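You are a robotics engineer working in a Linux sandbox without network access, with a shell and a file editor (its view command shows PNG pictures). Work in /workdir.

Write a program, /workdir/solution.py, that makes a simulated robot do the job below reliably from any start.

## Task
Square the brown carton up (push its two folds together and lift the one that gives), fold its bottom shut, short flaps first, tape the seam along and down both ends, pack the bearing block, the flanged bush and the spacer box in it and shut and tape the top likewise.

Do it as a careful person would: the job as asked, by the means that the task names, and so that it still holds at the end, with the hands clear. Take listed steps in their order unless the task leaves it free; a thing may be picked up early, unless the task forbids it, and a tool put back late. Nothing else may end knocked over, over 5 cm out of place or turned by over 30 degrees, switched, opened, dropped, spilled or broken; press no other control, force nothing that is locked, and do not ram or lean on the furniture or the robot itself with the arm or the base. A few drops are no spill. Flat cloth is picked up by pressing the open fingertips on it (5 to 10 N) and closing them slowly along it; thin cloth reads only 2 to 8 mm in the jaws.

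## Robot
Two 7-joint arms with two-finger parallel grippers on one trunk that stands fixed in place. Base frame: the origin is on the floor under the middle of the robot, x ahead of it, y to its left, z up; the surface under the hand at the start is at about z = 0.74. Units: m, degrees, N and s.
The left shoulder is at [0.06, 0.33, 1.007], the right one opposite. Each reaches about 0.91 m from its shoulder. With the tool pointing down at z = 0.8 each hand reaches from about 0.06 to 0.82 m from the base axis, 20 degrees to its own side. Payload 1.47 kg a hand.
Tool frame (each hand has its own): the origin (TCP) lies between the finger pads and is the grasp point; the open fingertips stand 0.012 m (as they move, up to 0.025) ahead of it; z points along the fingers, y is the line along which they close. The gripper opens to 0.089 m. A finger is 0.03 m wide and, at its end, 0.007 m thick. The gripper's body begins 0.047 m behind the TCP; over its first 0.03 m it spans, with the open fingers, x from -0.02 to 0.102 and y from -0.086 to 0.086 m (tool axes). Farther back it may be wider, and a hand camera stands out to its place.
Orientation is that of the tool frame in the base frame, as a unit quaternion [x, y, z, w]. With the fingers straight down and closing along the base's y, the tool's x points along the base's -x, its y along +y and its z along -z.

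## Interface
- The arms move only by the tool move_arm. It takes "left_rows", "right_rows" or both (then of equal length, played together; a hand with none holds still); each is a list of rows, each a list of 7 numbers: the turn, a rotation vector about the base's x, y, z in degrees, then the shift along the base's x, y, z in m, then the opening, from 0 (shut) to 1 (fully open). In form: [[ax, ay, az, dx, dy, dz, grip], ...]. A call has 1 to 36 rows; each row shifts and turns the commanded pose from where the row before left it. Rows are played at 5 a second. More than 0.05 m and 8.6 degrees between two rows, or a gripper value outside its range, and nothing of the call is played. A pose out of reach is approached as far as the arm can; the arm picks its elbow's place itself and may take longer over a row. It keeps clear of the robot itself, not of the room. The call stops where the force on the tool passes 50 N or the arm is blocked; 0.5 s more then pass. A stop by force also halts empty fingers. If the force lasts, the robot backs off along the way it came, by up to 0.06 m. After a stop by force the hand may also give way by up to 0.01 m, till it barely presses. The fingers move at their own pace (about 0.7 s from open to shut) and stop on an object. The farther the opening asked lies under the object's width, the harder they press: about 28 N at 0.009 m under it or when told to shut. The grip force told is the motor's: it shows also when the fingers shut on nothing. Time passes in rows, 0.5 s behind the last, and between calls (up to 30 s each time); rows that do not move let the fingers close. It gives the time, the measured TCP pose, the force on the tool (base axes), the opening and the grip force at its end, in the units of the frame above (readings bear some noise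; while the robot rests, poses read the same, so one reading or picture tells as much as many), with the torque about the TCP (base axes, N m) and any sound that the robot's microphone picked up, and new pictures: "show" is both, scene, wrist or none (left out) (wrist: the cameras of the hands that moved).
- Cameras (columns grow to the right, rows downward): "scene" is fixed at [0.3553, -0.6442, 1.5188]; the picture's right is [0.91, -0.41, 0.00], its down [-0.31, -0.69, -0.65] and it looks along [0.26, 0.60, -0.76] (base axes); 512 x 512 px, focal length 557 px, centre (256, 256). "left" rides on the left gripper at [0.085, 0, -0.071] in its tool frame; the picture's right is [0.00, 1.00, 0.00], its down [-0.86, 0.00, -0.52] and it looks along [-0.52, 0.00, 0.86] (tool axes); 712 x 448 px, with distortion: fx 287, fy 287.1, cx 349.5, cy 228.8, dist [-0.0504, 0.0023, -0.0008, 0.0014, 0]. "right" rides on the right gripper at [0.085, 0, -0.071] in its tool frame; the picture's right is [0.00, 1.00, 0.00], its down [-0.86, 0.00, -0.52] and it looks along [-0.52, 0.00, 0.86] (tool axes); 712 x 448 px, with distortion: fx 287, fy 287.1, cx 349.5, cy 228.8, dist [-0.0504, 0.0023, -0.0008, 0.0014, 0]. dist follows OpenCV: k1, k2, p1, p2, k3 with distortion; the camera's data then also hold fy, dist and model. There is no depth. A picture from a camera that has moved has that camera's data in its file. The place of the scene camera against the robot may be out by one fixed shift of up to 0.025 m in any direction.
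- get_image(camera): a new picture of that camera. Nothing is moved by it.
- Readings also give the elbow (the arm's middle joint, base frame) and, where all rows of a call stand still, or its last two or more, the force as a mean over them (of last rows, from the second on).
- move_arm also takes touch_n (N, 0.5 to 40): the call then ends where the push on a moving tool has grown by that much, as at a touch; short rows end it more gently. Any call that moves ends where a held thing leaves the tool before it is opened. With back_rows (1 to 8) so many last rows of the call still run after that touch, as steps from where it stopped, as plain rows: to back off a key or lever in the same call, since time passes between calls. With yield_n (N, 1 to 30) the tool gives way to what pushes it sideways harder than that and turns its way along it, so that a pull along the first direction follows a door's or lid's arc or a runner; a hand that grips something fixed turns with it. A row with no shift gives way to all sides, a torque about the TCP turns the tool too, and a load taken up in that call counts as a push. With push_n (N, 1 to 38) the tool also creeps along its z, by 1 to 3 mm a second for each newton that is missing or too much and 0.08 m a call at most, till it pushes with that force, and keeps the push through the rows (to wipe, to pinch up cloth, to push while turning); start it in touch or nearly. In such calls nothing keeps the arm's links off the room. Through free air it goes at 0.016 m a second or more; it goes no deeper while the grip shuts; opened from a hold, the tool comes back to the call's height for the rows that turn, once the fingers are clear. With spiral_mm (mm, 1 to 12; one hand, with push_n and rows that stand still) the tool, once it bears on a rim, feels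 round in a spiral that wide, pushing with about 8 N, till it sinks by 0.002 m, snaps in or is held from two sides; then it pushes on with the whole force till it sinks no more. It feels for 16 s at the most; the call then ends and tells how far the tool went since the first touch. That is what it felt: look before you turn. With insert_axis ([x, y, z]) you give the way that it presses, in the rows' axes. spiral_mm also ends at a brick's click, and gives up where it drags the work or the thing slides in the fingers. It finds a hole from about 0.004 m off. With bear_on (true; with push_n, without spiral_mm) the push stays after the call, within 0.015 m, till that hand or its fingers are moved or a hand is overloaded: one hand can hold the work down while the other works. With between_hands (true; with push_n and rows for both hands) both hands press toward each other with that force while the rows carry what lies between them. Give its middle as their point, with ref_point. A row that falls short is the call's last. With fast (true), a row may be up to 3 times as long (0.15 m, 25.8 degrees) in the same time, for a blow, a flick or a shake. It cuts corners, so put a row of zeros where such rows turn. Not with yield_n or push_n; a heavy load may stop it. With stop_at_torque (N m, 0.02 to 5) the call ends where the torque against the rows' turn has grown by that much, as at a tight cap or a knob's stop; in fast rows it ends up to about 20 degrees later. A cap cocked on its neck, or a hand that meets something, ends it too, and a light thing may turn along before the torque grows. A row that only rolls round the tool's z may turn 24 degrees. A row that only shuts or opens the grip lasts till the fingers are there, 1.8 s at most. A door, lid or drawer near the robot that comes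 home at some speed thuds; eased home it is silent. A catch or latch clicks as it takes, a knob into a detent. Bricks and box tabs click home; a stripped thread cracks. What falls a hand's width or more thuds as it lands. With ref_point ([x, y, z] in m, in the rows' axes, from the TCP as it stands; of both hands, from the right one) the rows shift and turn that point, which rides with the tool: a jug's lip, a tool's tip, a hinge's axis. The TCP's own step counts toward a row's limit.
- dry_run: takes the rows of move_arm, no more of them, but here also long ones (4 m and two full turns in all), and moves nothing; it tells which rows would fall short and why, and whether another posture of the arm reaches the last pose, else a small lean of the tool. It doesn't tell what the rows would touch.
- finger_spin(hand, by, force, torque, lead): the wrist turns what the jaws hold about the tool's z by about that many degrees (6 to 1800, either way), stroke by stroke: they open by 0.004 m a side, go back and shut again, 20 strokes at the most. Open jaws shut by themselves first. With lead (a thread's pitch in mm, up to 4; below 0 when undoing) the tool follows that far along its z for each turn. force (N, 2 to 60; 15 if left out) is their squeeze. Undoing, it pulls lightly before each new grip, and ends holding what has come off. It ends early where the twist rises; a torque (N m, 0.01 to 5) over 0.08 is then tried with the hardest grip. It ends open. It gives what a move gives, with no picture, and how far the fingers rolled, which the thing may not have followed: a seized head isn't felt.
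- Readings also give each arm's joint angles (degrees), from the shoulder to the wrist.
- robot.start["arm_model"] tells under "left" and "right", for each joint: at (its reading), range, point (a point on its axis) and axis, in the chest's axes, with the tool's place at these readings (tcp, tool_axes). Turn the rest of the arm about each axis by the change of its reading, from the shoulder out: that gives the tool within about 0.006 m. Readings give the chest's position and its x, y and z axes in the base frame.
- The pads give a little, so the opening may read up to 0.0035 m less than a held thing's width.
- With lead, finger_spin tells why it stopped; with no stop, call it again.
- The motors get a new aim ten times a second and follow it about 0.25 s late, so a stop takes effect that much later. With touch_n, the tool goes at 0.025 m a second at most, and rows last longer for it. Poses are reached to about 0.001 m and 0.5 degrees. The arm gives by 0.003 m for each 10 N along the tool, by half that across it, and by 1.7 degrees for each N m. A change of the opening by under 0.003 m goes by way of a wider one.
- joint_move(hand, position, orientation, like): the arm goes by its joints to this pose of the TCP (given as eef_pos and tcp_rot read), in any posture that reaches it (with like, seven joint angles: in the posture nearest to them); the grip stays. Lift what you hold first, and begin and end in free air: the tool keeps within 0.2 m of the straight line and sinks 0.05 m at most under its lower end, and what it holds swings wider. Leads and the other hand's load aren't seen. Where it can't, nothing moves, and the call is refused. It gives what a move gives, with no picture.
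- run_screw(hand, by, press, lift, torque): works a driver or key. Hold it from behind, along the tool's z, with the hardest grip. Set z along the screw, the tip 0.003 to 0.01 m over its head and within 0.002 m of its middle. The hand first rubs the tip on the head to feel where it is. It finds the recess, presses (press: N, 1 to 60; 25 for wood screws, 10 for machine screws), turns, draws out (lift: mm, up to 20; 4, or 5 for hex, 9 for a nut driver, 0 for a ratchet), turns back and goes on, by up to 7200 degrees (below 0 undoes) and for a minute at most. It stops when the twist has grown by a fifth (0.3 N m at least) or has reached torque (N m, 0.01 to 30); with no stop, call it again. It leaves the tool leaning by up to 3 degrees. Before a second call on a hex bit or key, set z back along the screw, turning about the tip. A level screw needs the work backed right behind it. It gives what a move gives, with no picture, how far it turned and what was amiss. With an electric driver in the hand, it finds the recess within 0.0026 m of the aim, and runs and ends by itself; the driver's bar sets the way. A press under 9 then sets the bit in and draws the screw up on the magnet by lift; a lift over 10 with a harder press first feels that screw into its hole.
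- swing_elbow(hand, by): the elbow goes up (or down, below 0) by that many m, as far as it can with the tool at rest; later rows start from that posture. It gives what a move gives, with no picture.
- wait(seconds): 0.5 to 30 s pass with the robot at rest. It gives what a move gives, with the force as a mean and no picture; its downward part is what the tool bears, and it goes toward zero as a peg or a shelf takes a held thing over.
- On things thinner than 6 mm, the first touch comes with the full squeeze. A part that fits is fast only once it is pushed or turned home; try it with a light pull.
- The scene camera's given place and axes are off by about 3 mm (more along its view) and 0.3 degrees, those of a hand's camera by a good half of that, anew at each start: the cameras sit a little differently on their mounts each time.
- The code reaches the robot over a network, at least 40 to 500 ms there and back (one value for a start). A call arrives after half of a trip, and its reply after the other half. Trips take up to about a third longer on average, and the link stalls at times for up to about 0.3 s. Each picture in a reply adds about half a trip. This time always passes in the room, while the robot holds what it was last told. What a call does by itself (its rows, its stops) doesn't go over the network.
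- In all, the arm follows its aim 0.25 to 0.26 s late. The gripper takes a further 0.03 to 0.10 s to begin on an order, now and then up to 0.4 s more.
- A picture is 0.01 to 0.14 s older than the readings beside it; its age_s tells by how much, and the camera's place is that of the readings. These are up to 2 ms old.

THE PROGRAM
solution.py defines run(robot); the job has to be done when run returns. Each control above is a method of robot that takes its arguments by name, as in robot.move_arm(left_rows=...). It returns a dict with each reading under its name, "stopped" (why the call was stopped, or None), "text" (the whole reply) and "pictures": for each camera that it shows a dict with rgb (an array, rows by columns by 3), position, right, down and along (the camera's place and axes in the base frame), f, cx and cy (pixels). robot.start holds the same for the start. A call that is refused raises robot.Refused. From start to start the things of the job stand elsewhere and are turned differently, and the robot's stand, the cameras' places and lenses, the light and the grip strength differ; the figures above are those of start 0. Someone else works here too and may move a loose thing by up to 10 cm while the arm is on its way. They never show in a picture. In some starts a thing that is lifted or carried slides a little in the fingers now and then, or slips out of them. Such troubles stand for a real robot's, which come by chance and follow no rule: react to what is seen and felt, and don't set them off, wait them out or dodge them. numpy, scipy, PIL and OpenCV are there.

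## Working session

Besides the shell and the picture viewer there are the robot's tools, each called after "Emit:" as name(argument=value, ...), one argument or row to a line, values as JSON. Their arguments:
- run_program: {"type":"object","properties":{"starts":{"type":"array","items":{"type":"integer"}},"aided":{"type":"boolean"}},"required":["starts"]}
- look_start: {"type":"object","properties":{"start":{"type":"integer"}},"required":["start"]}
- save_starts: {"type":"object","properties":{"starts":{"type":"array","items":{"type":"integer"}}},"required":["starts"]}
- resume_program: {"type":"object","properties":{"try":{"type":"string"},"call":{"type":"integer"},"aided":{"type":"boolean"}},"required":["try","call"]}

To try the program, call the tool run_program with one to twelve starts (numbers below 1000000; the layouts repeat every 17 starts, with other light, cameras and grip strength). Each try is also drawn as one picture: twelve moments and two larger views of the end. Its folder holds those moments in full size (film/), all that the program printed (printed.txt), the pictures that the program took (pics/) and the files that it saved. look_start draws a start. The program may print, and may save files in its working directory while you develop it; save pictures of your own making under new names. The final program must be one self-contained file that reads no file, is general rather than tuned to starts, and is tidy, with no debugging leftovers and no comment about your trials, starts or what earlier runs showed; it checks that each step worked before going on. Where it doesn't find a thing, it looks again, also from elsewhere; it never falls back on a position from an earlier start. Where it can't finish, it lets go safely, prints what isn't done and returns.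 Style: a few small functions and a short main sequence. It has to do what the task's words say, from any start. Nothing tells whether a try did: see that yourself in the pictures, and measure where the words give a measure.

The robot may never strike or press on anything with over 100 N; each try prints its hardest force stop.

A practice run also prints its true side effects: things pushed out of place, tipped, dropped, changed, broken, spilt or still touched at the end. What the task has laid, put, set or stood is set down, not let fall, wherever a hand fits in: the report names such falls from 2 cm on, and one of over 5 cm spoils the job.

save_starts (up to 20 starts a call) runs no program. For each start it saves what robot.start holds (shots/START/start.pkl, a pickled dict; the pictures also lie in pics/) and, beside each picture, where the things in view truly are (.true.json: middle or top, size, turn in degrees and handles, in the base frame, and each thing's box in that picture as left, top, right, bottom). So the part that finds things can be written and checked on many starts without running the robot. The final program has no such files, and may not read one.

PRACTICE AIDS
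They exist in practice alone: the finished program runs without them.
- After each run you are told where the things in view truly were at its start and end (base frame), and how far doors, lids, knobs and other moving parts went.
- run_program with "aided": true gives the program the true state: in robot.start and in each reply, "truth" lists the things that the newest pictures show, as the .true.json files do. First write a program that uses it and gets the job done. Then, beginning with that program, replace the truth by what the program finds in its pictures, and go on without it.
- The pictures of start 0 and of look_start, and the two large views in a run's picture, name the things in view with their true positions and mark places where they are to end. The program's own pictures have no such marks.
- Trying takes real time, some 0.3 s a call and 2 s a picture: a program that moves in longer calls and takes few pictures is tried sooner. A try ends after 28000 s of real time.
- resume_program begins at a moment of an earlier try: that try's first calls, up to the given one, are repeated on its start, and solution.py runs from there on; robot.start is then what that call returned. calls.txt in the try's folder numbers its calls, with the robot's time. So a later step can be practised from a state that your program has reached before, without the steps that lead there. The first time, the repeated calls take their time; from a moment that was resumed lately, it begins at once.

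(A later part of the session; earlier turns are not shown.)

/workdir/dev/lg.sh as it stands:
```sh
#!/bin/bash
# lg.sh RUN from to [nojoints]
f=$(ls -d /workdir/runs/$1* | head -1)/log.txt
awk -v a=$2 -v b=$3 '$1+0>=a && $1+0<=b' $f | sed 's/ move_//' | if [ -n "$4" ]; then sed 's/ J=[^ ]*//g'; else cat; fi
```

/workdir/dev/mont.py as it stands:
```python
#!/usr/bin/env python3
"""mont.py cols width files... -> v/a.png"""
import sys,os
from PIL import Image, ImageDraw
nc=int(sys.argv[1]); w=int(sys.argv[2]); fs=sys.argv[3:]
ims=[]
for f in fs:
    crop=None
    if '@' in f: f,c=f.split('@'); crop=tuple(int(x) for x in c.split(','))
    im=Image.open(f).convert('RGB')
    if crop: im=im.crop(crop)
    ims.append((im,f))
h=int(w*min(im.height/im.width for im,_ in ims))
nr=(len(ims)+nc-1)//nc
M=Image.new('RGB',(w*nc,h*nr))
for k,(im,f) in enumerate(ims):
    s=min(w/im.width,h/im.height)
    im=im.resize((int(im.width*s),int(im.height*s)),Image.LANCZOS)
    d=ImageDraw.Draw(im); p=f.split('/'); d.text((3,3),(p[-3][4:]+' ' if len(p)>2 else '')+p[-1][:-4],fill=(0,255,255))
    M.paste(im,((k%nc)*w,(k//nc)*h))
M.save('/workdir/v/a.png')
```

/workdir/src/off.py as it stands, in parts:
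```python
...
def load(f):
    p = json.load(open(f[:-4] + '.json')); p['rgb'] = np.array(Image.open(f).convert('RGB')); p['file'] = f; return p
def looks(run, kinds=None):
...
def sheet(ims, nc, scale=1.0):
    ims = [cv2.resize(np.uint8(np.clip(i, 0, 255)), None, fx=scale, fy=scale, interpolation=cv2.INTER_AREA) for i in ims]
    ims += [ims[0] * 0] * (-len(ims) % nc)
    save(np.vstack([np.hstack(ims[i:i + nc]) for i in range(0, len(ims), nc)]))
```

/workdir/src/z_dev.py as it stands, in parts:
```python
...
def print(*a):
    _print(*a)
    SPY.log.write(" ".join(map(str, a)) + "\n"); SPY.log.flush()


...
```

Emit:
run_program(
  starts=[15,6,10],
  aided=true,
)

```text
start 15: the program ran to its end; ended at 303 s after 134 calls; force stops 0; side effects: carton back bottom is still touched; carton front bottom is still touched; picture: runs/035_start15/film.png
truly, at the start (base frame, m): brown carton middle [0.446, -0.017, 0.742], turned -91.0 degrees; bearing block middle [0.451, 0.17, 0.753], turned -163.0 degrees; brown carton inside top [0.402, -0.016, 0.818], turned -91.0 degrees; flanged bush middle [0.58, 0.189, 0.755], turned -93.0 degrees; spacer box middle [0.65, 0.315, 0.755], turned 9.0 degrees; brown carton left wall middle [0.447, 0.008, 0.748], turned to 2.0 degrees (shut 90.0, open 0.0); brown carton left top flap middle [0.532, 0.006, 0.748], turned to 0.0 degrees (shut 90.0, open 0.0); brown carton front top flap middle [0.535, -0.019, 0.742], turned to 0.0 degrees (shut 90.0, open 0.0); brown carton back wall middle [0.443, -0.167, 0.751], turned to 178.0 degrees (shut 90.0, open 0.0); brown carton left bottom flap middle [0.362, 0.009, 0.748], turned to 0.0 degrees (shut 90.0, open 0.0); brown carton front bottom flap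 middle [0.357, -0.016, 0.742], turned to 0.0 degrees (shut 90.0, open 0.0); brown carton back top flap middle [0.532, -0.169, 0.751], turned to 0.0 degrees (shut 90.0, open 0.0); brown carton back bottom flap middle [0.354, -0.165, 0.751], turned to 0.0 degrees (shut 90.0, open 0.0); leaflet middle [0.782, -0.051, 0.873], turned -87.0 degrees
truly, at the end (base frame, m): brown carton middle [0.458, -0.064, 0.866], turned -30.0 degrees; bearing block middle [0.451, 0.48, 0.753], turned -163.0 degrees; brown carton inside top [0.496, 0.002, 0.911], turned -30.0 degrees; flanged bush middle [0.452, 0.361, 0.755], turned -93.0 degrees; spacer box middle [0.572, 0.36, 0.755], turned 9.0 degrees; brown carton left bottom flap middle [0.442, 0.034, 0.913], turned to 89.6 degrees (shut 90.0, open 0.0); brown carton left wall middle [0.409, 0.054, 0.866], turned to 89.5 degrees (shut 90.0, open 0.0); brown carton front bottom flap middle [0.477, -0.031, 0.919], turned to 87.8 degrees (shut 90.0, open 0.0); brown carton back bottom flap middle [0.517, 0.035, 0.918], turned to 88.0 degrees (shut 90.0, open 0.0); brown carton back wall middle [0.536, 0.068, 0.866], turned to 90.5 degrees (shut 90.0, open 0.0); brown carton right bottom flap middle [0.552, -0.029, 0.914], turned to 89.6 degrees (shut 90.0, open 0.0); brown carton left top flap middle [0.409, 0.054, 0.782], turned to 0.0 degrees (shut 90.0, open 0.0); brown carton right wall middle [0.585, -0.049, 0.866], turned to 89.5 degrees (shut 90.0, open 0.0); brown carton front top flap middle [0.458, -0.064, 0.778], turned to 0.1 degrees (shut 90.0, open 0.0); brown carton back top flap middle [0.536, 0.068, 0.778], turned to 1.3 degrees (shut 90.0, open 0.0); brown carton right top flap middle [0.585, -0.049, 0.782],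 turned to -0.0 degrees (shut 90.0, open 0.0)
truly, parts that move: brown carton left wall turns from 90 (shut) to 0 (open) degrees: 2 at the start, 2 to 110.9 on the way, 89.5 at the end; brown carton left top flap turns from 90 (shut) to 0 (open) degrees: 0 at the start, 0 to 0 on the way, 0 at the end; brown carton front top flap turns from 90 (shut) to 0 (open) degrees: 0 at the start, -0.8 to 1.7 on the way, 0.1 at the end; brown carton back wall turns from 90 (shut) to 0 (open) degrees: 178 at the start, 69.1 to 178 on the way, 90.5 at the end; brown carton left bottom flap turns from 90 (shut) to 0 (open) degrees: 0 at the start, 0 to 115.8 on the way, 89.6 at the end; brown carton front bottom flap turns from 90 (shut) to 0 (open) degrees: 0 at the start, -1.5 to 90.3 on the way, 87.8 at the end; brown carton back top flap turns from 90 (shut) to 0 (open) degrees: 0 at the start, -0.5 to 4.2 on the way, 1.3 at the end; brown carton back bottom flap turns from 90 (shut) to 0 (open) degrees: 0 at the start, -1.5 to 90.3 on the way, 88 at the end
S0 find the things call 0 t=0
  5 flat: off plan [-45.2,-17.0,-1.0] 0 vis n/a walls 2 ? 178 bot 0 ? 0 0 top 0 ? 0 0
S1 make room call 5 t=9 work (0.491,0.000,0.0)
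S2 bring the carton to the work place call 38 t=70
  44 flat: off plan [-0.0,0.0,0.0] 0 vis n/a walls 2 ? 178 bot 0 ? 0 0 top 0 ? 0 0
S3 square the carton up call 48 t=88
  54 flat: off plan [-0.2,-1.0,0.0] 0 vis n/a walls 2 ? 178 bot 0 ? 0 0 top 0 ? 0 0
! LIM 64 t=131 move_ square_up:436 |l p=[0.431,0.072,0.829] e=[-4,-1,-1],0 F=[-5.1,1.9,1.0] w=0.1 J=[-48,20,65,150,123,39,-172] |r p=[0.493,-0.116,0.915] e=[1,0,7],1 F=[0.7,-2.0,10.5] w=54.4 J=[22,5,4,120,0,54,-63]
  73 lying: off plan [0.7,4.5,-1.7] ((0.0002), (1.5)) vis n/a walls 86 86 94 bot 44 -0 -0 0 top 0 -0 0 0
S4 stand it bottom up call 73 t=148
! LIM 74 t=156 move_ stand_bottom_up:461/carry:451 |l p=[0.496,0.153,0.819] e=[0,1,0],0 F=[0.6,-0.5,0.4] w=53.7 J=[103,-74,-112,151,-17,-7,-133] |r p=[0.487,-0.152,0.82] e=[0,-1,1],0 F=[-0.5,0.6,0.0] w=52.8 J=[102,-79,-101,153,35,-14,-176]
  84 open: off plan [0.2,1.0,-1.1] ((0.0008), (0.0)) vis n/a walls 85 85 95 bot 44 -0 -1 0 top 0 -0 0 -0
S5 fold the short bottom flaps call 84 t=182
  104 half shut: off plan [0.3,-2.5,-1.2] ((0.0008), (0.0)) vis n/a walls 87 87 93 bot 60 59 -0 -1 top 0 -0 1 1
S6 fold the long bottom flaps call 104 t=234
  122 folded: off plan [2.9,-1.2,1.4] ((0.0008), (0.0)) vis n/a walls 90 90 90 bot 86 87 40 45 top 0 -0 1 -0
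S7 tape the bottom call 122 t=276
! SOUND 133 t=302 move_ tape:631 |l p=[0.429,0.04,0.946] e=[1,-1,9],1 F=[-3.4,1.6,17.5] w=46.1 J=[-34,-43,72,142,67,37,143] |r p=[0.505,-0.501,1.074] e=[-1,-1,3],0 F=[0.1,-0.3,-0.5] w=22.1 J=[15,-22,-45,128,32,50,-80] heard thud
! ERR STOP 134 t=303 move_ tape:632/__init__:558 |l p=[0.43,0.04,0.949] e=[2,-1,13],1 F=[-0.3,0.9,6.7] w=42.5 J=[-34,-44,71,142,66,37,143] |r p=[0.506,-0.499,1.071] e=[-124,-419,9],161 F=[-0.1,0.6,-0.2] w=0.0 J=[15,-22,-45,128,32,50,-80] STOP row 2 (right hand): the held thing left the tool; the comma
TROUBLE 134 Slipped('stopped in row 2 (right hand): the held thing left the tool; the commanded pose is now the measured one') ['tape:632', '__init__:558', 'go:171', 'move:149']

start 6: the program ran to its end; ended at 868 s after 369 calls; force stops 0; side effects: none; picture: runs/035_start6/film.png
truly, at the start (base frame, m): bearing block middle [0.558, 0.09, 0.753], turned -71.0 degrees; brown carton inside top [0.635, -0.145, 0.818], turned -90.0 degrees; flanged bush middle [0.609, -0.012, 0.755], turned 144.0 degrees; spacer box middle [0.74, 0.147, 0.755], turned -127.0 degrees; brown carton left bottom flap middle [0.595, -0.12, 0.748], turned to 0.0 degrees (shut 90.0, open 0.0); brown carton front bottom flap middle [0.591, -0.145, 0.742], turned to 0.0 degrees (shut 90.0, open 0.0); brown carton back bottom flap middle [0.591, -0.295, 0.751], turned to 0.0 degrees (shut 90.0, open 0.0); brown carton right bottom flap middle [0.595, -0.32, 0.744], turned to -0.0 degrees (shut 90.0, open 0.0); brown carton left wall middle [0.68, -0.12, 0.748], turned to 2.0 degrees (shut 90.0, open 0.0); brown carton back wall middle [0.68, -0.295, 0.751], turned to 178.0 degrees (shut 90.0, open 0.0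); brown carton right wall middle [0.68, -0.32, 0.744], turned to 2.0 degrees (shut 90.0, open 0.0)
truly, at the end (base frame, m): brown carton middle [0.584, -0.069, 0.792], turned 157.0 degrees; brown carton front top flap middle [0.599, -0.034, 0.843], turned to 90.1 degrees (shut 90.0, open 0.0); brown carton back top flap middle [0.628, 0.038, 0.843], turned to 90.0 degrees (shut 90.0, open 0.0); brown carton right top flap middle [0.555, 0.027, 0.839], turned to 89.8 degrees (shut 90.0, open 0.0); brown carton left top flap middle [0.672, -0.023, 0.839], turned to 89.8 degrees (shut 90.0, open 0.0); brown carton back wall middle [0.643, 0.073, 0.792], turned to 90.5 degrees (shut 90.0, open 0.0); brown carton right wall middle [0.52, 0.042, 0.792], turned to 89.5 degrees (shut 90.0, open 0.0); brown carton left wall middle [0.708, -0.037, 0.792], turned to 89.5 degrees (shut 90.0, open 0.0)
truly, parts that move: brown carton left bottom flap turns from 90 (shut) to 0 (open) degrees: 0 at the start, 0 to 116.1 on the way, 89.7 at the end; brown carton front bottom flap turns from 90 (shut) to 0 (open) degrees: 0 at the start, -1.5 to 90.3 on the way, 90 at the end; brown carton back bottom flap turns from 90 (shut) to 0 (open) degrees: 0 at the start, -1.5 to 90.3 on the way, 90 at the end; brown carton right bottom flap turns from 90 (shut) to 0 (open) degrees: -0 at the start, -0 to 112.5 on the way, 89.7 at the end; brown carton left wall turns from 90 (shut) to 0 (open) degrees: 2 at the start, 2 to 111.1 on the way, 89.5 at the end; brown carton back wall turns from 90 (shut) to 0 (open) degrees: 178 at the start, 68.9 to 178 on the way, 90.5 at the end; brown carton right wall turns from 90 (shut) to 0 (open) degrees: 2 at the start, 2 to 111.1 on the way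, 89.5 at the end; brown carton back top flap turns from 90 (shut) to 0 (open) degrees: 0 at the start, -1.1 to 90.3 on the way, 90 at the end
0],0 F=[-2.2,0.2,13.8] w=72.6 J=[-148,-50,141,59,61,94,64] |r p=[0.415,0.086,1.086] e=[0,-1,3],1 F=[0.1,-0.4,2.9] w=22.1 J=[-12,-28,55,141,-30,-6,176]
laid [3, 11, 3] True
  peek 179 walls 90 90 90 bot 90 90 90 90 top 0 -0 ? 2
  190 shut: off plan [2.0,-3.5,0.8] ((0.0008), (0.0)) vis n/a walls 90 90 90 bot 90 90 90 90 top 0 -0 0 1
S8 turn the carton over call 190 t=430
  201 shut across: off plan [-1.1,-1.0,-0.1] ((0.0008), (0.0)) vis n/a walls 90 90 90 bot 90 90 90 90 top 0 -0 0 1
  212 on end: off plan [0.4,1.4,-0.1] ((0.0), (0.3)) vis n/a walls 90 90 90 bot 90 90 90 90 top 0 0 0 1
! LIM LIM 213 t=497 move_ turn_over:467/carry:451 |l p=[0.611,0.126,0.842] e=[2,-2,-1],0 F=[-0.3,0.4,0.4] w=52.8 J=[69,64,-74,126,134,98,-175] |r p=[0.61,-0.126,0.845] e=[1,-1,1],0 F=[0.1,0.4,-0.3] w=53.6 J=[70,63,-74,126,134,97,-175]
! LIM LIM 214 t=499 move_ turn_over:467/carry:452 |l p=[0.61,0.106,0.844] e=[1,4,0],0 F=[0.1,6.4,-0.6] w=53.1 J=[72,63,-74,126,135,94,-174] |r p=[0.611,-0.104,0.845] e=[1,-5,1],1 F=[-0.1,-6.1,-0.1] w=53.6 J=[72,62,-73,126,135,94,-174]
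  223 open across: off plan [-0.8,-1.0,-0.5] ((-0.0014), (0.1)) vis n/a walls 90 90 90 bot 90 90 90 90 top -0 0 0 1
  235 open: off plan [-0.8,0.3,0.3] ((-0.0013), (0.3)) vis n/a walls 90 90 90 bot 90 90 90 90 top -0 0 -0 1
S9 pack the parts call 235 t=543
  275 open: off plan [-2.1,3.0,0.0] ((-0.0014), (0.1)) vis n/a walls 90 90 90 bot 90 90 90 90 top -0 0 -1 -1
S10 fold the short top flaps call 275 t=637
  295 half shut: off plan [1.0,-2.5,-0.4] ((-0.0015), (0.1)) vis n/a walls 90 90 90 bot 90 90 90 90 top 58 58 0 -1
S11 fold the long top flaps call 295 t=686
  313 folded: off plan [2.8,0.4,-0.3] ((-0.0016), (0.1)) vis n/a walls 90 90 90 bot 90 90 90 90 top 86 87 42 43
S12 tape the top call 313 t=727
  peek 327 walls ? 90 90 bot 90 90 90 90 top 90 90 90 90
! LIM 348 t=818 move_ tape:638/roll:585 |l p=[0.659,0.059,0.868] e=[0,-1,9],0 F=[-1.9,0.0,12.3] w=72.4 J=[-143,-56,136,65,68,90,57] |r p=[0.456,0.064,1.034] e=[0,-2,3],1 F=[0.3,-0.0,4.5] w=22.0 J=[-21,-14,59,140,-32,-11,175] heard rip
! LIM 349 t=820 move_ tape:638/roll:585 |l p=[0.659,0.059,0.868] e=[0,-1,9],0 F=[-1.9,0.2,12.5] w=72.4 J=[-143,-56,136,65,68,90,57] |r p=[0.457,0.064,1.034] e=[0,-2,2],1 F=[0.6,-0.0,3.5] w=22.0 J=[-20,-14,58,140,-32,-11,175]
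laid [4, 10, 4] True
  peek 358 walls 90 90 90 bot 90 90 ? 90 top 90 90 90 90
  369 shut: off plan [-0.1,-1.1,-0.0] ((-0.0017), (0.0)) vis n/a walls 90 90 90 bot 90 90 90 90 top 90 90 90 90
DONE call 369 t=867

start 10: the program ran to its end; ended at 457 s after 231 calls; force stops 0; side effects: flanged bush was let fall 3 cm into its place; picture: runs/035_start10/film.png
truly, at the start (base frame, m): brown carton middle [0.529, -0.14, 0.742], turned -71.0 degrees; bearing block middle [0.446, 0.059, 0.753], turned 19.0 degrees; brown carton inside top [0.487, -0.154, 0.818], turned -71.0 degrees; flanged bush middle [0.58, 0.078, 0.755], turned 158.0 degrees; spacer box middle [0.586, 0.226, 0.755], turned -86.0 degrees; brown carton left bottom flap middle [0.44, -0.144, 0.748], turned to 0.0 degrees (shut 90.0, open 0.0); brown carton front bottom flap middle [0.445, -0.169, 0.742], turned to 0.0 degrees (shut 90.0, open 0.0); brown carton back bottom flap middle [0.493, -0.311, 0.751], turned to 0.0 degrees (shut 90.0, open 0.0); brown carton left wall middle [0.521, -0.116, 0.748], turned to 2.0 degrees (shut 90.0, open 0.0); brown carton right bottom flap middle [0.505, -0.333, 0.744], turned to -0.0 degrees (shut 90.0, open 0.0); brown carton back wall middle [0.577, -0.282, 0.751], turned to 178.0 degrees (shut 90.0, open 0.0); brown carton right wall middle [0.586, -0.306, 0.744], turned to 2.0 degrees (shut 90.0, open 0.0); brown carton left top flap middle [0.601, -0.089, 0.748], turned to 0.0 degrees (shut 90.0, open 0.0); brown carton front top flap middle [0.613, -0.111, 0.742], turned to 0.0 degrees (shut 90.0, open 0.0); brown carton back top flap middle [0.662, -0.253, 0.751], turned to 0.0 degrees (shut 90.0, open 0.0); brown carton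 right top flap middle [0.666, -0.278, 0.744], turned to -0.0 degrees (shut 90.0, open 0.0)
truly, at the end (base frame, m): brown carton middle [0.45, -0.003, 0.792], turned 90.0 degrees; bearing block middle [0.448, 0.479, 0.753], turned 19.0 degrees; flanged bush middle [0.463, 0.362, 0.755], turned 168.0 degrees; spacer box middle [0.588, 0.36, 0.755], turned -86.0 degrees; brown carton left top flap middle [0.527, -0.104, 0.878], turned to 0.0 degrees (shut 90.0, open 0.0); brown carton right top flap middle [0.527, 0.1, 0.878], turned to 0.4 degrees (shut 90.0, open 0.0); brown carton right wall middle [0.527, 0.1, 0.793], turned to 89.3 degrees (shut 90.0, open 0.0); brown carton front top flap middle [0.45, -0.003, 0.881], turned to -0.6 degrees (shut 90.0, open 0.0); brown carton right bottom flap middle [0.528, 0.062, 0.746], turned to 89.7 degrees (shut 90.0, open 0.0); brown carton back top flap middle [0.603, -0.001, 0.882], turned to 0.6 degrees (shut 90.0, open 0.0); brown carton left wall middle [0.527, -0.104, 0.793], turned to 89.3 degrees (shut 90.0, open 0.0); scrap tray middle [0.51, 0.68, 0.754], turned -90.0 degrees; brown carton front bottom flap middle [0.489, -0.003, 0.742], turned to 90.0 degrees (shut 90.0, open 0.0); brown carton back wall middle [0.604, -0.001, 0.793], turned to 90.7 degrees (shut 90.0, open 0.0); brown carton back bottom flap middle [0.566, -0.001, 0.742], turned to 89.7 degrees (shut 90.0, open 0.0)
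truly, parts that move: brown carton left bottom flap turns from 90 (shut) to 0 (open) degrees: 0 at the start, 0 to 118.7 on the way, 89.7 at the end; brown carton front bottom flap turns from 90 (shut) to 0 (open) degrees: 0 at the start, -1.5 to 90.3 on the way, 90 at the end; brown carton back bottom flap turns from 90 (shut) to 0 (open) degrees: 0 at the start, -1.5 to 90.3 on the way, 89.7 at the end; brown carton left wall turns from 90 (shut) to 0 (open) degrees: 2 at the start, 2 to 112.5 on the way, 89.3 at the end; brown carton right bottom flap turns from 90 (shut) to 0 (open) degrees: -0 at the start, -0 to 111.1 on the way, 89.7 at the end; brown carton back wall turns from 90 (shut) to 0 (open) degrees: 178 at the start, 67.5 to 178 on the way, 90.7 at the end; brown carton right wall turns from 90 (shut) to 0 (open) degrees: 2 at the start, 2 to 112.5 on the way, 89.3 at the end; brown carton left top flap turns from 90 (shut) to 0 (open) degrees: 0 at the start, 0 to 0 on the way, 0 at the end
2 178 bot 0 -0 0 0 top ? -0 0 0
S1 make room call 5 t=9 work (0.528,0.000,0.0)
S2 bring the carton to the work place call 38 t=58
  44 flat: off plan [0.0,0.0,0.0] 0 vis n/a walls 2 2 178 bot 0 -0 0 0 top 0 -0 0 0
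S3 square the carton up call 48 t=74
  54 flat: off plan [2.0,-13.0,-1.0] 0 vis n/a walls 2 2 178 bot 0 -0 0 0 top 0 -0 0 0
! LIM 64 t=109 move_ square_up:436 |l p=[0.468,0.071,0.829] e=[-3,-1,-1],0 F=[-3.3,0.1,-1.8] w=0.0 J=[-42,25,59,143,118,35,-170] |r p=[0.532,-0.116,0.915] e=[4,0,7],1 F=[1.6,-0.5,11.2] w=54.7 J=[22,12,2,112,0,56,-65]
  73 lying: off plan [6.7,2.0,-2.3] ((0.0003), (1.9)) vis n/a walls 84 84 96 bot 39 -0 -1 0 top 0 0 1 0
S4 stand it bottom up call 73 t=123
  84 open: off plan [0.5,1.0,0.2] ((0.0008), (0.0)) vis n/a walls 85 85 95 bot 39 -0 -1 0 top 0 0 0 1
S5 fold the short bottom flaps call 84 t=152
  104 half shut: off plan [0.0,-6.1,-1.2] ((0.0008), (0.0)) vis n/a walls 87 87 93 bot 60 56 -0 -1 top 0 0 0 1
S6 fold the long bottom flaps call 104 t=192
  122 folded: off plan [2.9,-1.9,0.8] ((0.0008), (0.0)) vis n/a walls 89 89 91 bot 86 87 35 44 top 0 0 0 -0
S7 tape the bottom call 122 t=227
! ERR 130 t=241 move_ tape:630/pick:332 |l p=[0.467,0.035,0.946] e=[1,1,9],0 F=[-3.5,1.8,16.3] w=45.9 J=[-40,-30,77,138,52,27,154] |r p=[0.476,-0.598,0.807] e=[-2,-4,-4],0 F=[0.4,0.2,-0.3] w=45.6 J=[-8,24,-41,129,83,58,-137]
  peek 135 walls 89 89 91 bot 90 90 90 90 top 0 ? 1 -0
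laid [3, 10, 2] True
  peek 168 walls 89 89 91 bot 90 90 90 90 top 0 0 ? 0
  179 shut: off plan [-0.4,-4.9,1.4] ((0.0008), (0.0)) vis n/a walls 89 89 91 bot 90 90 90 90 top 0 0 1 1
S8 turn the carton over call 179 t=347
  190 shut across: off plan [1.0,-0.2,-0.4] ((0.0008), (0.0)) vis n/a walls 89 89 91 bot 90 90 90 90 top 0 0 1 1
  201 on end: off plan [2.1,1.0,0.1] ((0.0), (0.5)) vis n/a walls 89 89 91 bot 90 90 90 90 top 0 0 1 1
  212 open across: off plan [-1.0,-1.2,-0.3] ((-0.0013), (0.3)) vis n/a walls 89 89 91 bot 90 90 90 90 top 0 0 1 1
  224 open: off plan [-0.9,-2.0,0.3] ((-0.0013), (0.2)) vis n/a walls 89 89 91 bot 90 90 90 90 top 0 0 -1 1
S9 pack the parts call 224 t=447
! ERR STOP 231 t=457 move_ pack:663/pack_part:656 |l p=[0.464,0.359,0.874] e=[-63,358,-107],60 F=[0.5,0.8,0.9] w=0.2 J=[-10,-10,4,147,11,34,-44] STOP row 8 (left hand): the held thing left the tool; the comman
TROUBLE 231 Slipped('stopped in row 8 (left hand): the held thing left the tool; the commanded pose is now the measured one') ['pack:663', 'pack_part:656', 'go:171', 'move:149']
```

```bash
cd /workdir && dev/lg.sh 035_start15 127 134 | sed 's/|l [^|]*|/|/' | cut -c1-200; dev/lg.sh 035_start10 225 231 1 | cut -c1-200; grep -h "LIM\|ERR\|FORCE" runs/035_start6/log.txt | cut -c1-260; ls runs/035_start15/film; dev/mont.py 2 780 runs/035_start15/film.png@0,600,1280,1000 runs/035_start6/film.png@0,600,1280,1000
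```

```text
127 t=291 tape:630/pick:326 |r p=[0.506,-0.501,0.891] e=[-1,-1,0],0 F=[0.7,-0.3,0.7] w=88.5 J=[27,4,-62,137,71,47,-121]
128 t=292 tape:630/pick:327 |r p=[0.506,-0.5,0.891] e=[0,0,0],0 F=[-0.2,-0.1,0.0] w=88.5 J=[27,4,-61,137,71,47,-121]
129 t=292 get_i tape:630/pick:327
130 t=295 tape:630/pick:332 |r p=[0.507,-0.499,0.811] e=[0,1,0],0 F=[0.1,0.9,-0.6] w=45.5 J=[18,22,-54,136,90,56,-136]
131 t=298 tape:630/pick:333 |r p=[0.507,-0.499,0.771] e=[1,0,0],0 F=[0.0,0.0,-0.2] w=45.5 J=[15,31,-51,134,98,60,-141]
132 t=299 tape:630/pick:336 |r p=[0.507,-0.5,0.771] e=[0,0,0],0 F=[-0.1,0.4,0.2] w=22.1 J=[15,31,-51,134,98,60,-142]
133 t=302 tape:631 |r p=[0.505,-0.501,1.074] e=[-1,-1,3],0 F=[0.1,-0.3,-0.5] w=22.1 J=[15,-22,-45,128,32,50,-80] heard thud SOUND
134 t=303 tape:632/__init__:558 |r p=[0.506,-0.499,1.071] e=[-124,-419,9],161 F=[-0.1,0.6,-0.2] w=0.0 J=[15,-22,-45,128,32,50,-80] STOP row 2 (right hand): the held thing left the tool; the comma ERR 
225 t=449 pack_part:653/pick:326 |l p=[0.465,0.363,0.875] e=[0,3,0],0 F=[0.2,-0.2,-0.4] w=88.7
226 t=450 pack_part:653/pick:327 |l p=[0.464,0.363,0.874] e=[0,3,-1],0 F=[0.0,0.0,-0.1] w=88.7
227 t=450 get_i pack_part:653/pick:327
228 t=451 pack_part:653/pick:332 |l p=[0.464,0.363,0.812] e=[0,3,-3],0 F=[-0.3,-0.1,0.0] w=54.1
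229 t=453 pack_part:653/pick:333 |l p=[0.465,0.361,0.771] e=[1,1,-4],0 F=[-0.5,0.1,0.6] w=54.1
230 t=455 pack_part:653/pick:336 |l p=[0.466,0.362,0.773] e=[2,2,-2],0 F=[0.3,0.8,2.9] w=33.5
231 t=457 pack:663/pack_part:656 |l p=[0.464,0.359,0.874] e=[-63,358,-107],60 F=[0.5,0.8,0.9] w=0.2 STOP row 8 (left hand): the held thing left the tool; the comman ERR STOP
88 t=180 move_ stand_bottom_up:461/carry:451 |l p=[0.622,0.151,0.818] e=[0,-2,-1],0 F=[-0.1,-0.7,-0.1] w=52.6 J=[117,-79,-110,124,-12,6,-134] |r p=[0.608,-0.152,0.82] e=[0,-2,1],0 F=[0.4,-1.3,0.3] w=52.7 J=[68,69,-73,128,139,101,-176] LIM
89 t=182 move_ stand_bottom_up:461/carry:452 |l p=[0.623,0.132,0.819] e=[2,5,0],0 F=[0.1,7.1,-0.3] w=53.6 J=[121,-78,-111,124,-12,2,-132] |r p=[0.609,-0.128,0.82] e=[0,-5,1],1 F=[0.3,-7.0,0.3] w=52.9 J=[71,68,-72,128,140,97,-174] LIM
148 t=325 move_ tape:632/__init__:558 |l p=[0.546,0.036,0.946] e=[3,0,9],0 F=[-4.6,2.1,18.7] w=45.7 J=[-70,-26,100,125,44,25,160] |r p=[0.761,-0.084,1.179] e=[0,-29,116],8 F=[-0.1,0.5,-4.1] w=22.1 J=[17,50,-32,27,64,84,112] ERR
169 t=381 move_ tape:638/roll:585 |l p=[0.66,0.063,0.942] e=[-1,0,10],0 F=[-1.8,0.6,13.4] w=72.6 J=[-148,-50,141,59,61,94,64] |r p=[0.461,0.067,1.107] e=[-1,-1,5],2 F=[-0.0,0.8,3.4] w=22.1 J=[28,-13,13,133,-35,4,172] heard rip, rip LIM
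170 t=385 move_ tape:638/roll:585 |l p=[0.66,0.063,0.942] e=[-1,0,10],0 F=[-2.2,0.6,13.6] w=72.6 J=[-148,-50,141,59,61,94,64] |r p=[0.414,0.086,1.086] e=[0,-1,4],2 F=[0.6,0.1,4.0] w=22.1 J=[-12,-28,56,141,-30,-6,177] heard rip LIM
171 t=386 move_ tape:638/roll:585 |l p=[0.66,0.063,0.942] e=[-1,0,10],0 F=[-2.2,0.2,13.8] w=72.6 J=[-148,-50,141,59,61,94,64] |r p=[0.415,0.086,1.086] e=[0,-1,3],1 F=[0.1,-0.4,2.9] w=22.1 J=[-12,-28,55,141,-30,-6,176] LIM
213 t=497 move_ turn_over:467/carry:451 |l p=[0.611,0.126,0.842] e=[2,-2,-1],0 F=[-0.3,0.4,0.4] w=52.8 J=[69,64,-74,126,134,98,-175] |r p=[0.61,-0.126,0.845] e=[1,-1,1],0 F=[0.1,0.4,-0.3] w=53.6 J=[70,63,-74,126,134,97,-175] LIM LIM
214 t=499 move_ turn_over:467/carry:452 |l p=[0.61,0.106,0.844] e=[1,4,0],0 F=[0.1,6.4,-0.6] w=53.1 J=[72,63,-74,126,135,94,-174] |r p=[0.611,-0.104,0.845] e=[1,-5,1],1 F=[-0.1,-6.1,-0.1] w=53.6 J=[72,62,-73,126,135,94,-174] LIM LIM
348 t=818 move_ tape:638/roll:585 |l p=[0.659,0.059,0.868] e=[0,-1,9],0 F=[-1.9,0.0,12.3] w=72.4 J=[-143,-56,136,65,68,90,57] |r p=[0.456,0.064,1.034] e=[0,-2,3],1 F=[0.3,-0.0,4.5] w=22.0 J=[-21,-14,59,140,-32,-11,175] heard rip LIM
349 t=820 move_ tape:638/roll:585 |l p=[0.659,0.059,0.868] e=[0,-1,9],0 F=[-1.9,0.2,12.5] w=72.4 J=[-143,-56,136,65,68,90,57] |r p=[0.457,0.064,1.034] e=[0,-2,2],1 F=[0.6,-0.0,3.5] w=22.0 J=[-20,-14,58,140,-32,-11,175] LIM
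00_0s.png
01_21s.png
02_37s.png
03_54s.png
04_73s.png
05_93s.png
06_119s.png
07_156s.png
08_188s.png
09_223s.png
10_268s.png
11_303s.png
```

View /workdir/v/a.png

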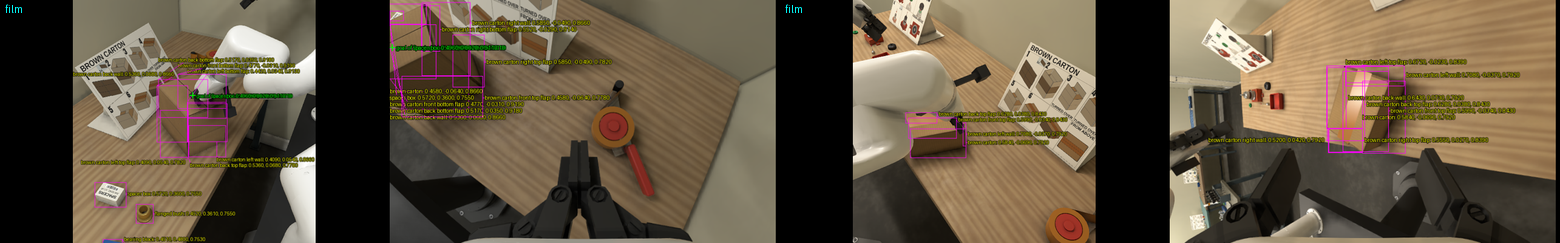

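```bash
cd /workdir && f=$(ls runs/035_start15/pics/*right.png | tail -1); dev/mont.py 3 520 $f runs/035_start15/film.png@642,600,1280,1000 runs/035_start10/film.png@642,600,1280,1000; cat runs/035_start15/calls.txt | tail -3 | cut -c1-400; python3 - <<'E'
import pickle
for r in ('035_start15','035_start10','035_start6'):
    for L in pickle.load(open(f'/workdir/runs/{r}/looks.pkl','rb')):
        if L['kind']=='tape gun': x=L['truth'].get('red tape gun'); print(r,L['n'],x and (x['centre'],x['yaw']))
E
```

```text
132 299.3 s move_arm
133 301.8 s move_arm
134 303.0 s move_arm
035_start15 5 ([0.546, -0.455, 0.769], 32.0)
035_start15 129 ([0.546, -0.455, 0.769], 32.0)
035_start10 5 ([0.521, -0.553, 0.769], 27.0)
035_start10 129 ([0.521, -0.553, 0.769], 27.0)
035_start6 5 None
035_start6 8 ([0.684, -0.556, 0.769], 10.0)
035_start6 143 ([0.684, -0.556, 0.769], 10.0)
035_start6 321 ([0.686, -0.556, 0.769], 10.0)
```

View /workdir/v/a.png

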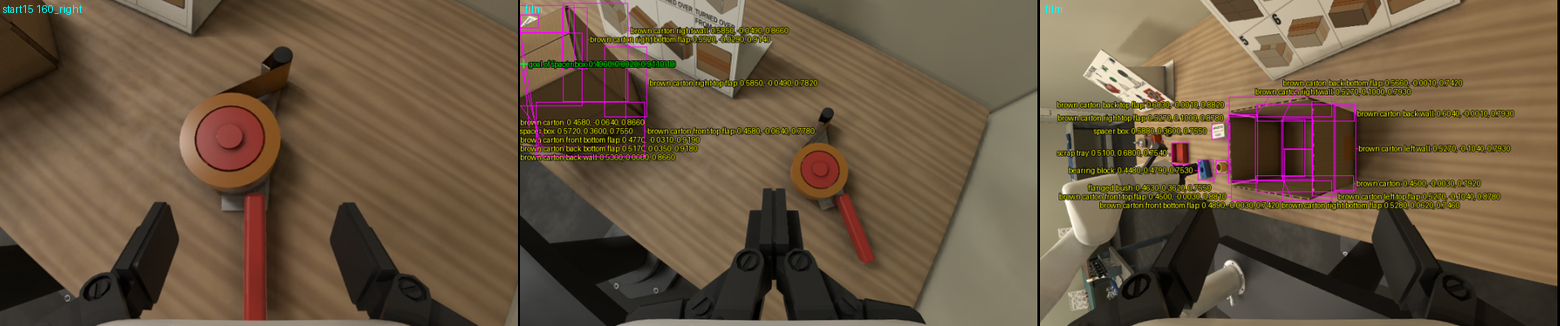

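```bash
cd /workdir/src && cat > t1.py <<'E'
from off import *
ims=[]
sel={'035_start15':(1,3,5,6),'035_start6':(2,4,14,15),'035_start10':(1,3,6,9)}
for r,ks in sel.items():
    Ls=list(looks(r,['carton']))
    for j,k in enumerate(ks):
        p=Ls[k]['pics'][j%2]; t=p['tints']
        c=(slice(40,330),slice(190,530))
        ims.append(p['rgb'][c]); ims.append(np.dstack([128+t[...,1]*700,128+0*t[...,0],128+t[...,2]*700])[c])
sheet(ims,6,0.75)
E
python3 t1.py
```

```text
Traceback (most recent call last):
  File "/workdir/src/t1.py", line 5, in <module>
    Ls=list(looks(r,['carton']))
  File "/workdir/src/off.py", line 20, in looks
    ps = [load(fs[n]) for n in range(L['n'] - L['k'] + 1, L['n'] + 1)]
               ~~^^^
KeyError: 7
```

View /workdir/v/a.png

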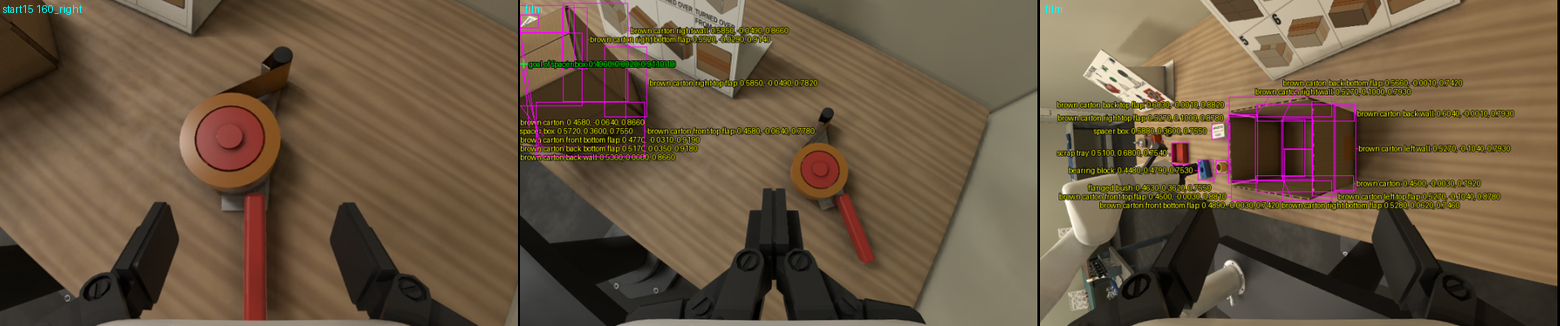

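```bash
cd /workdir/src && python3 - <<'E'
s=open('off.py').read()
s=s.replace("""        ps = [load(fs[n]) for n in range(L['n'] - L['k'] + 1, L['n'] + 1)]
""","""        ns = L.get('ns') or list(range(L['n'] - L['k'] + 1, L['n'] + 1))
        if any(n not in fs for n in ns): continue
        ps = [load(fs[n]) for n in ns]
""")
open('off.py','w').write(s)
E
sed -i 's/(2,4,14,15)/(1,3,13,14)/' t1.py; python3 t1.py
```

```text
(no output)
```

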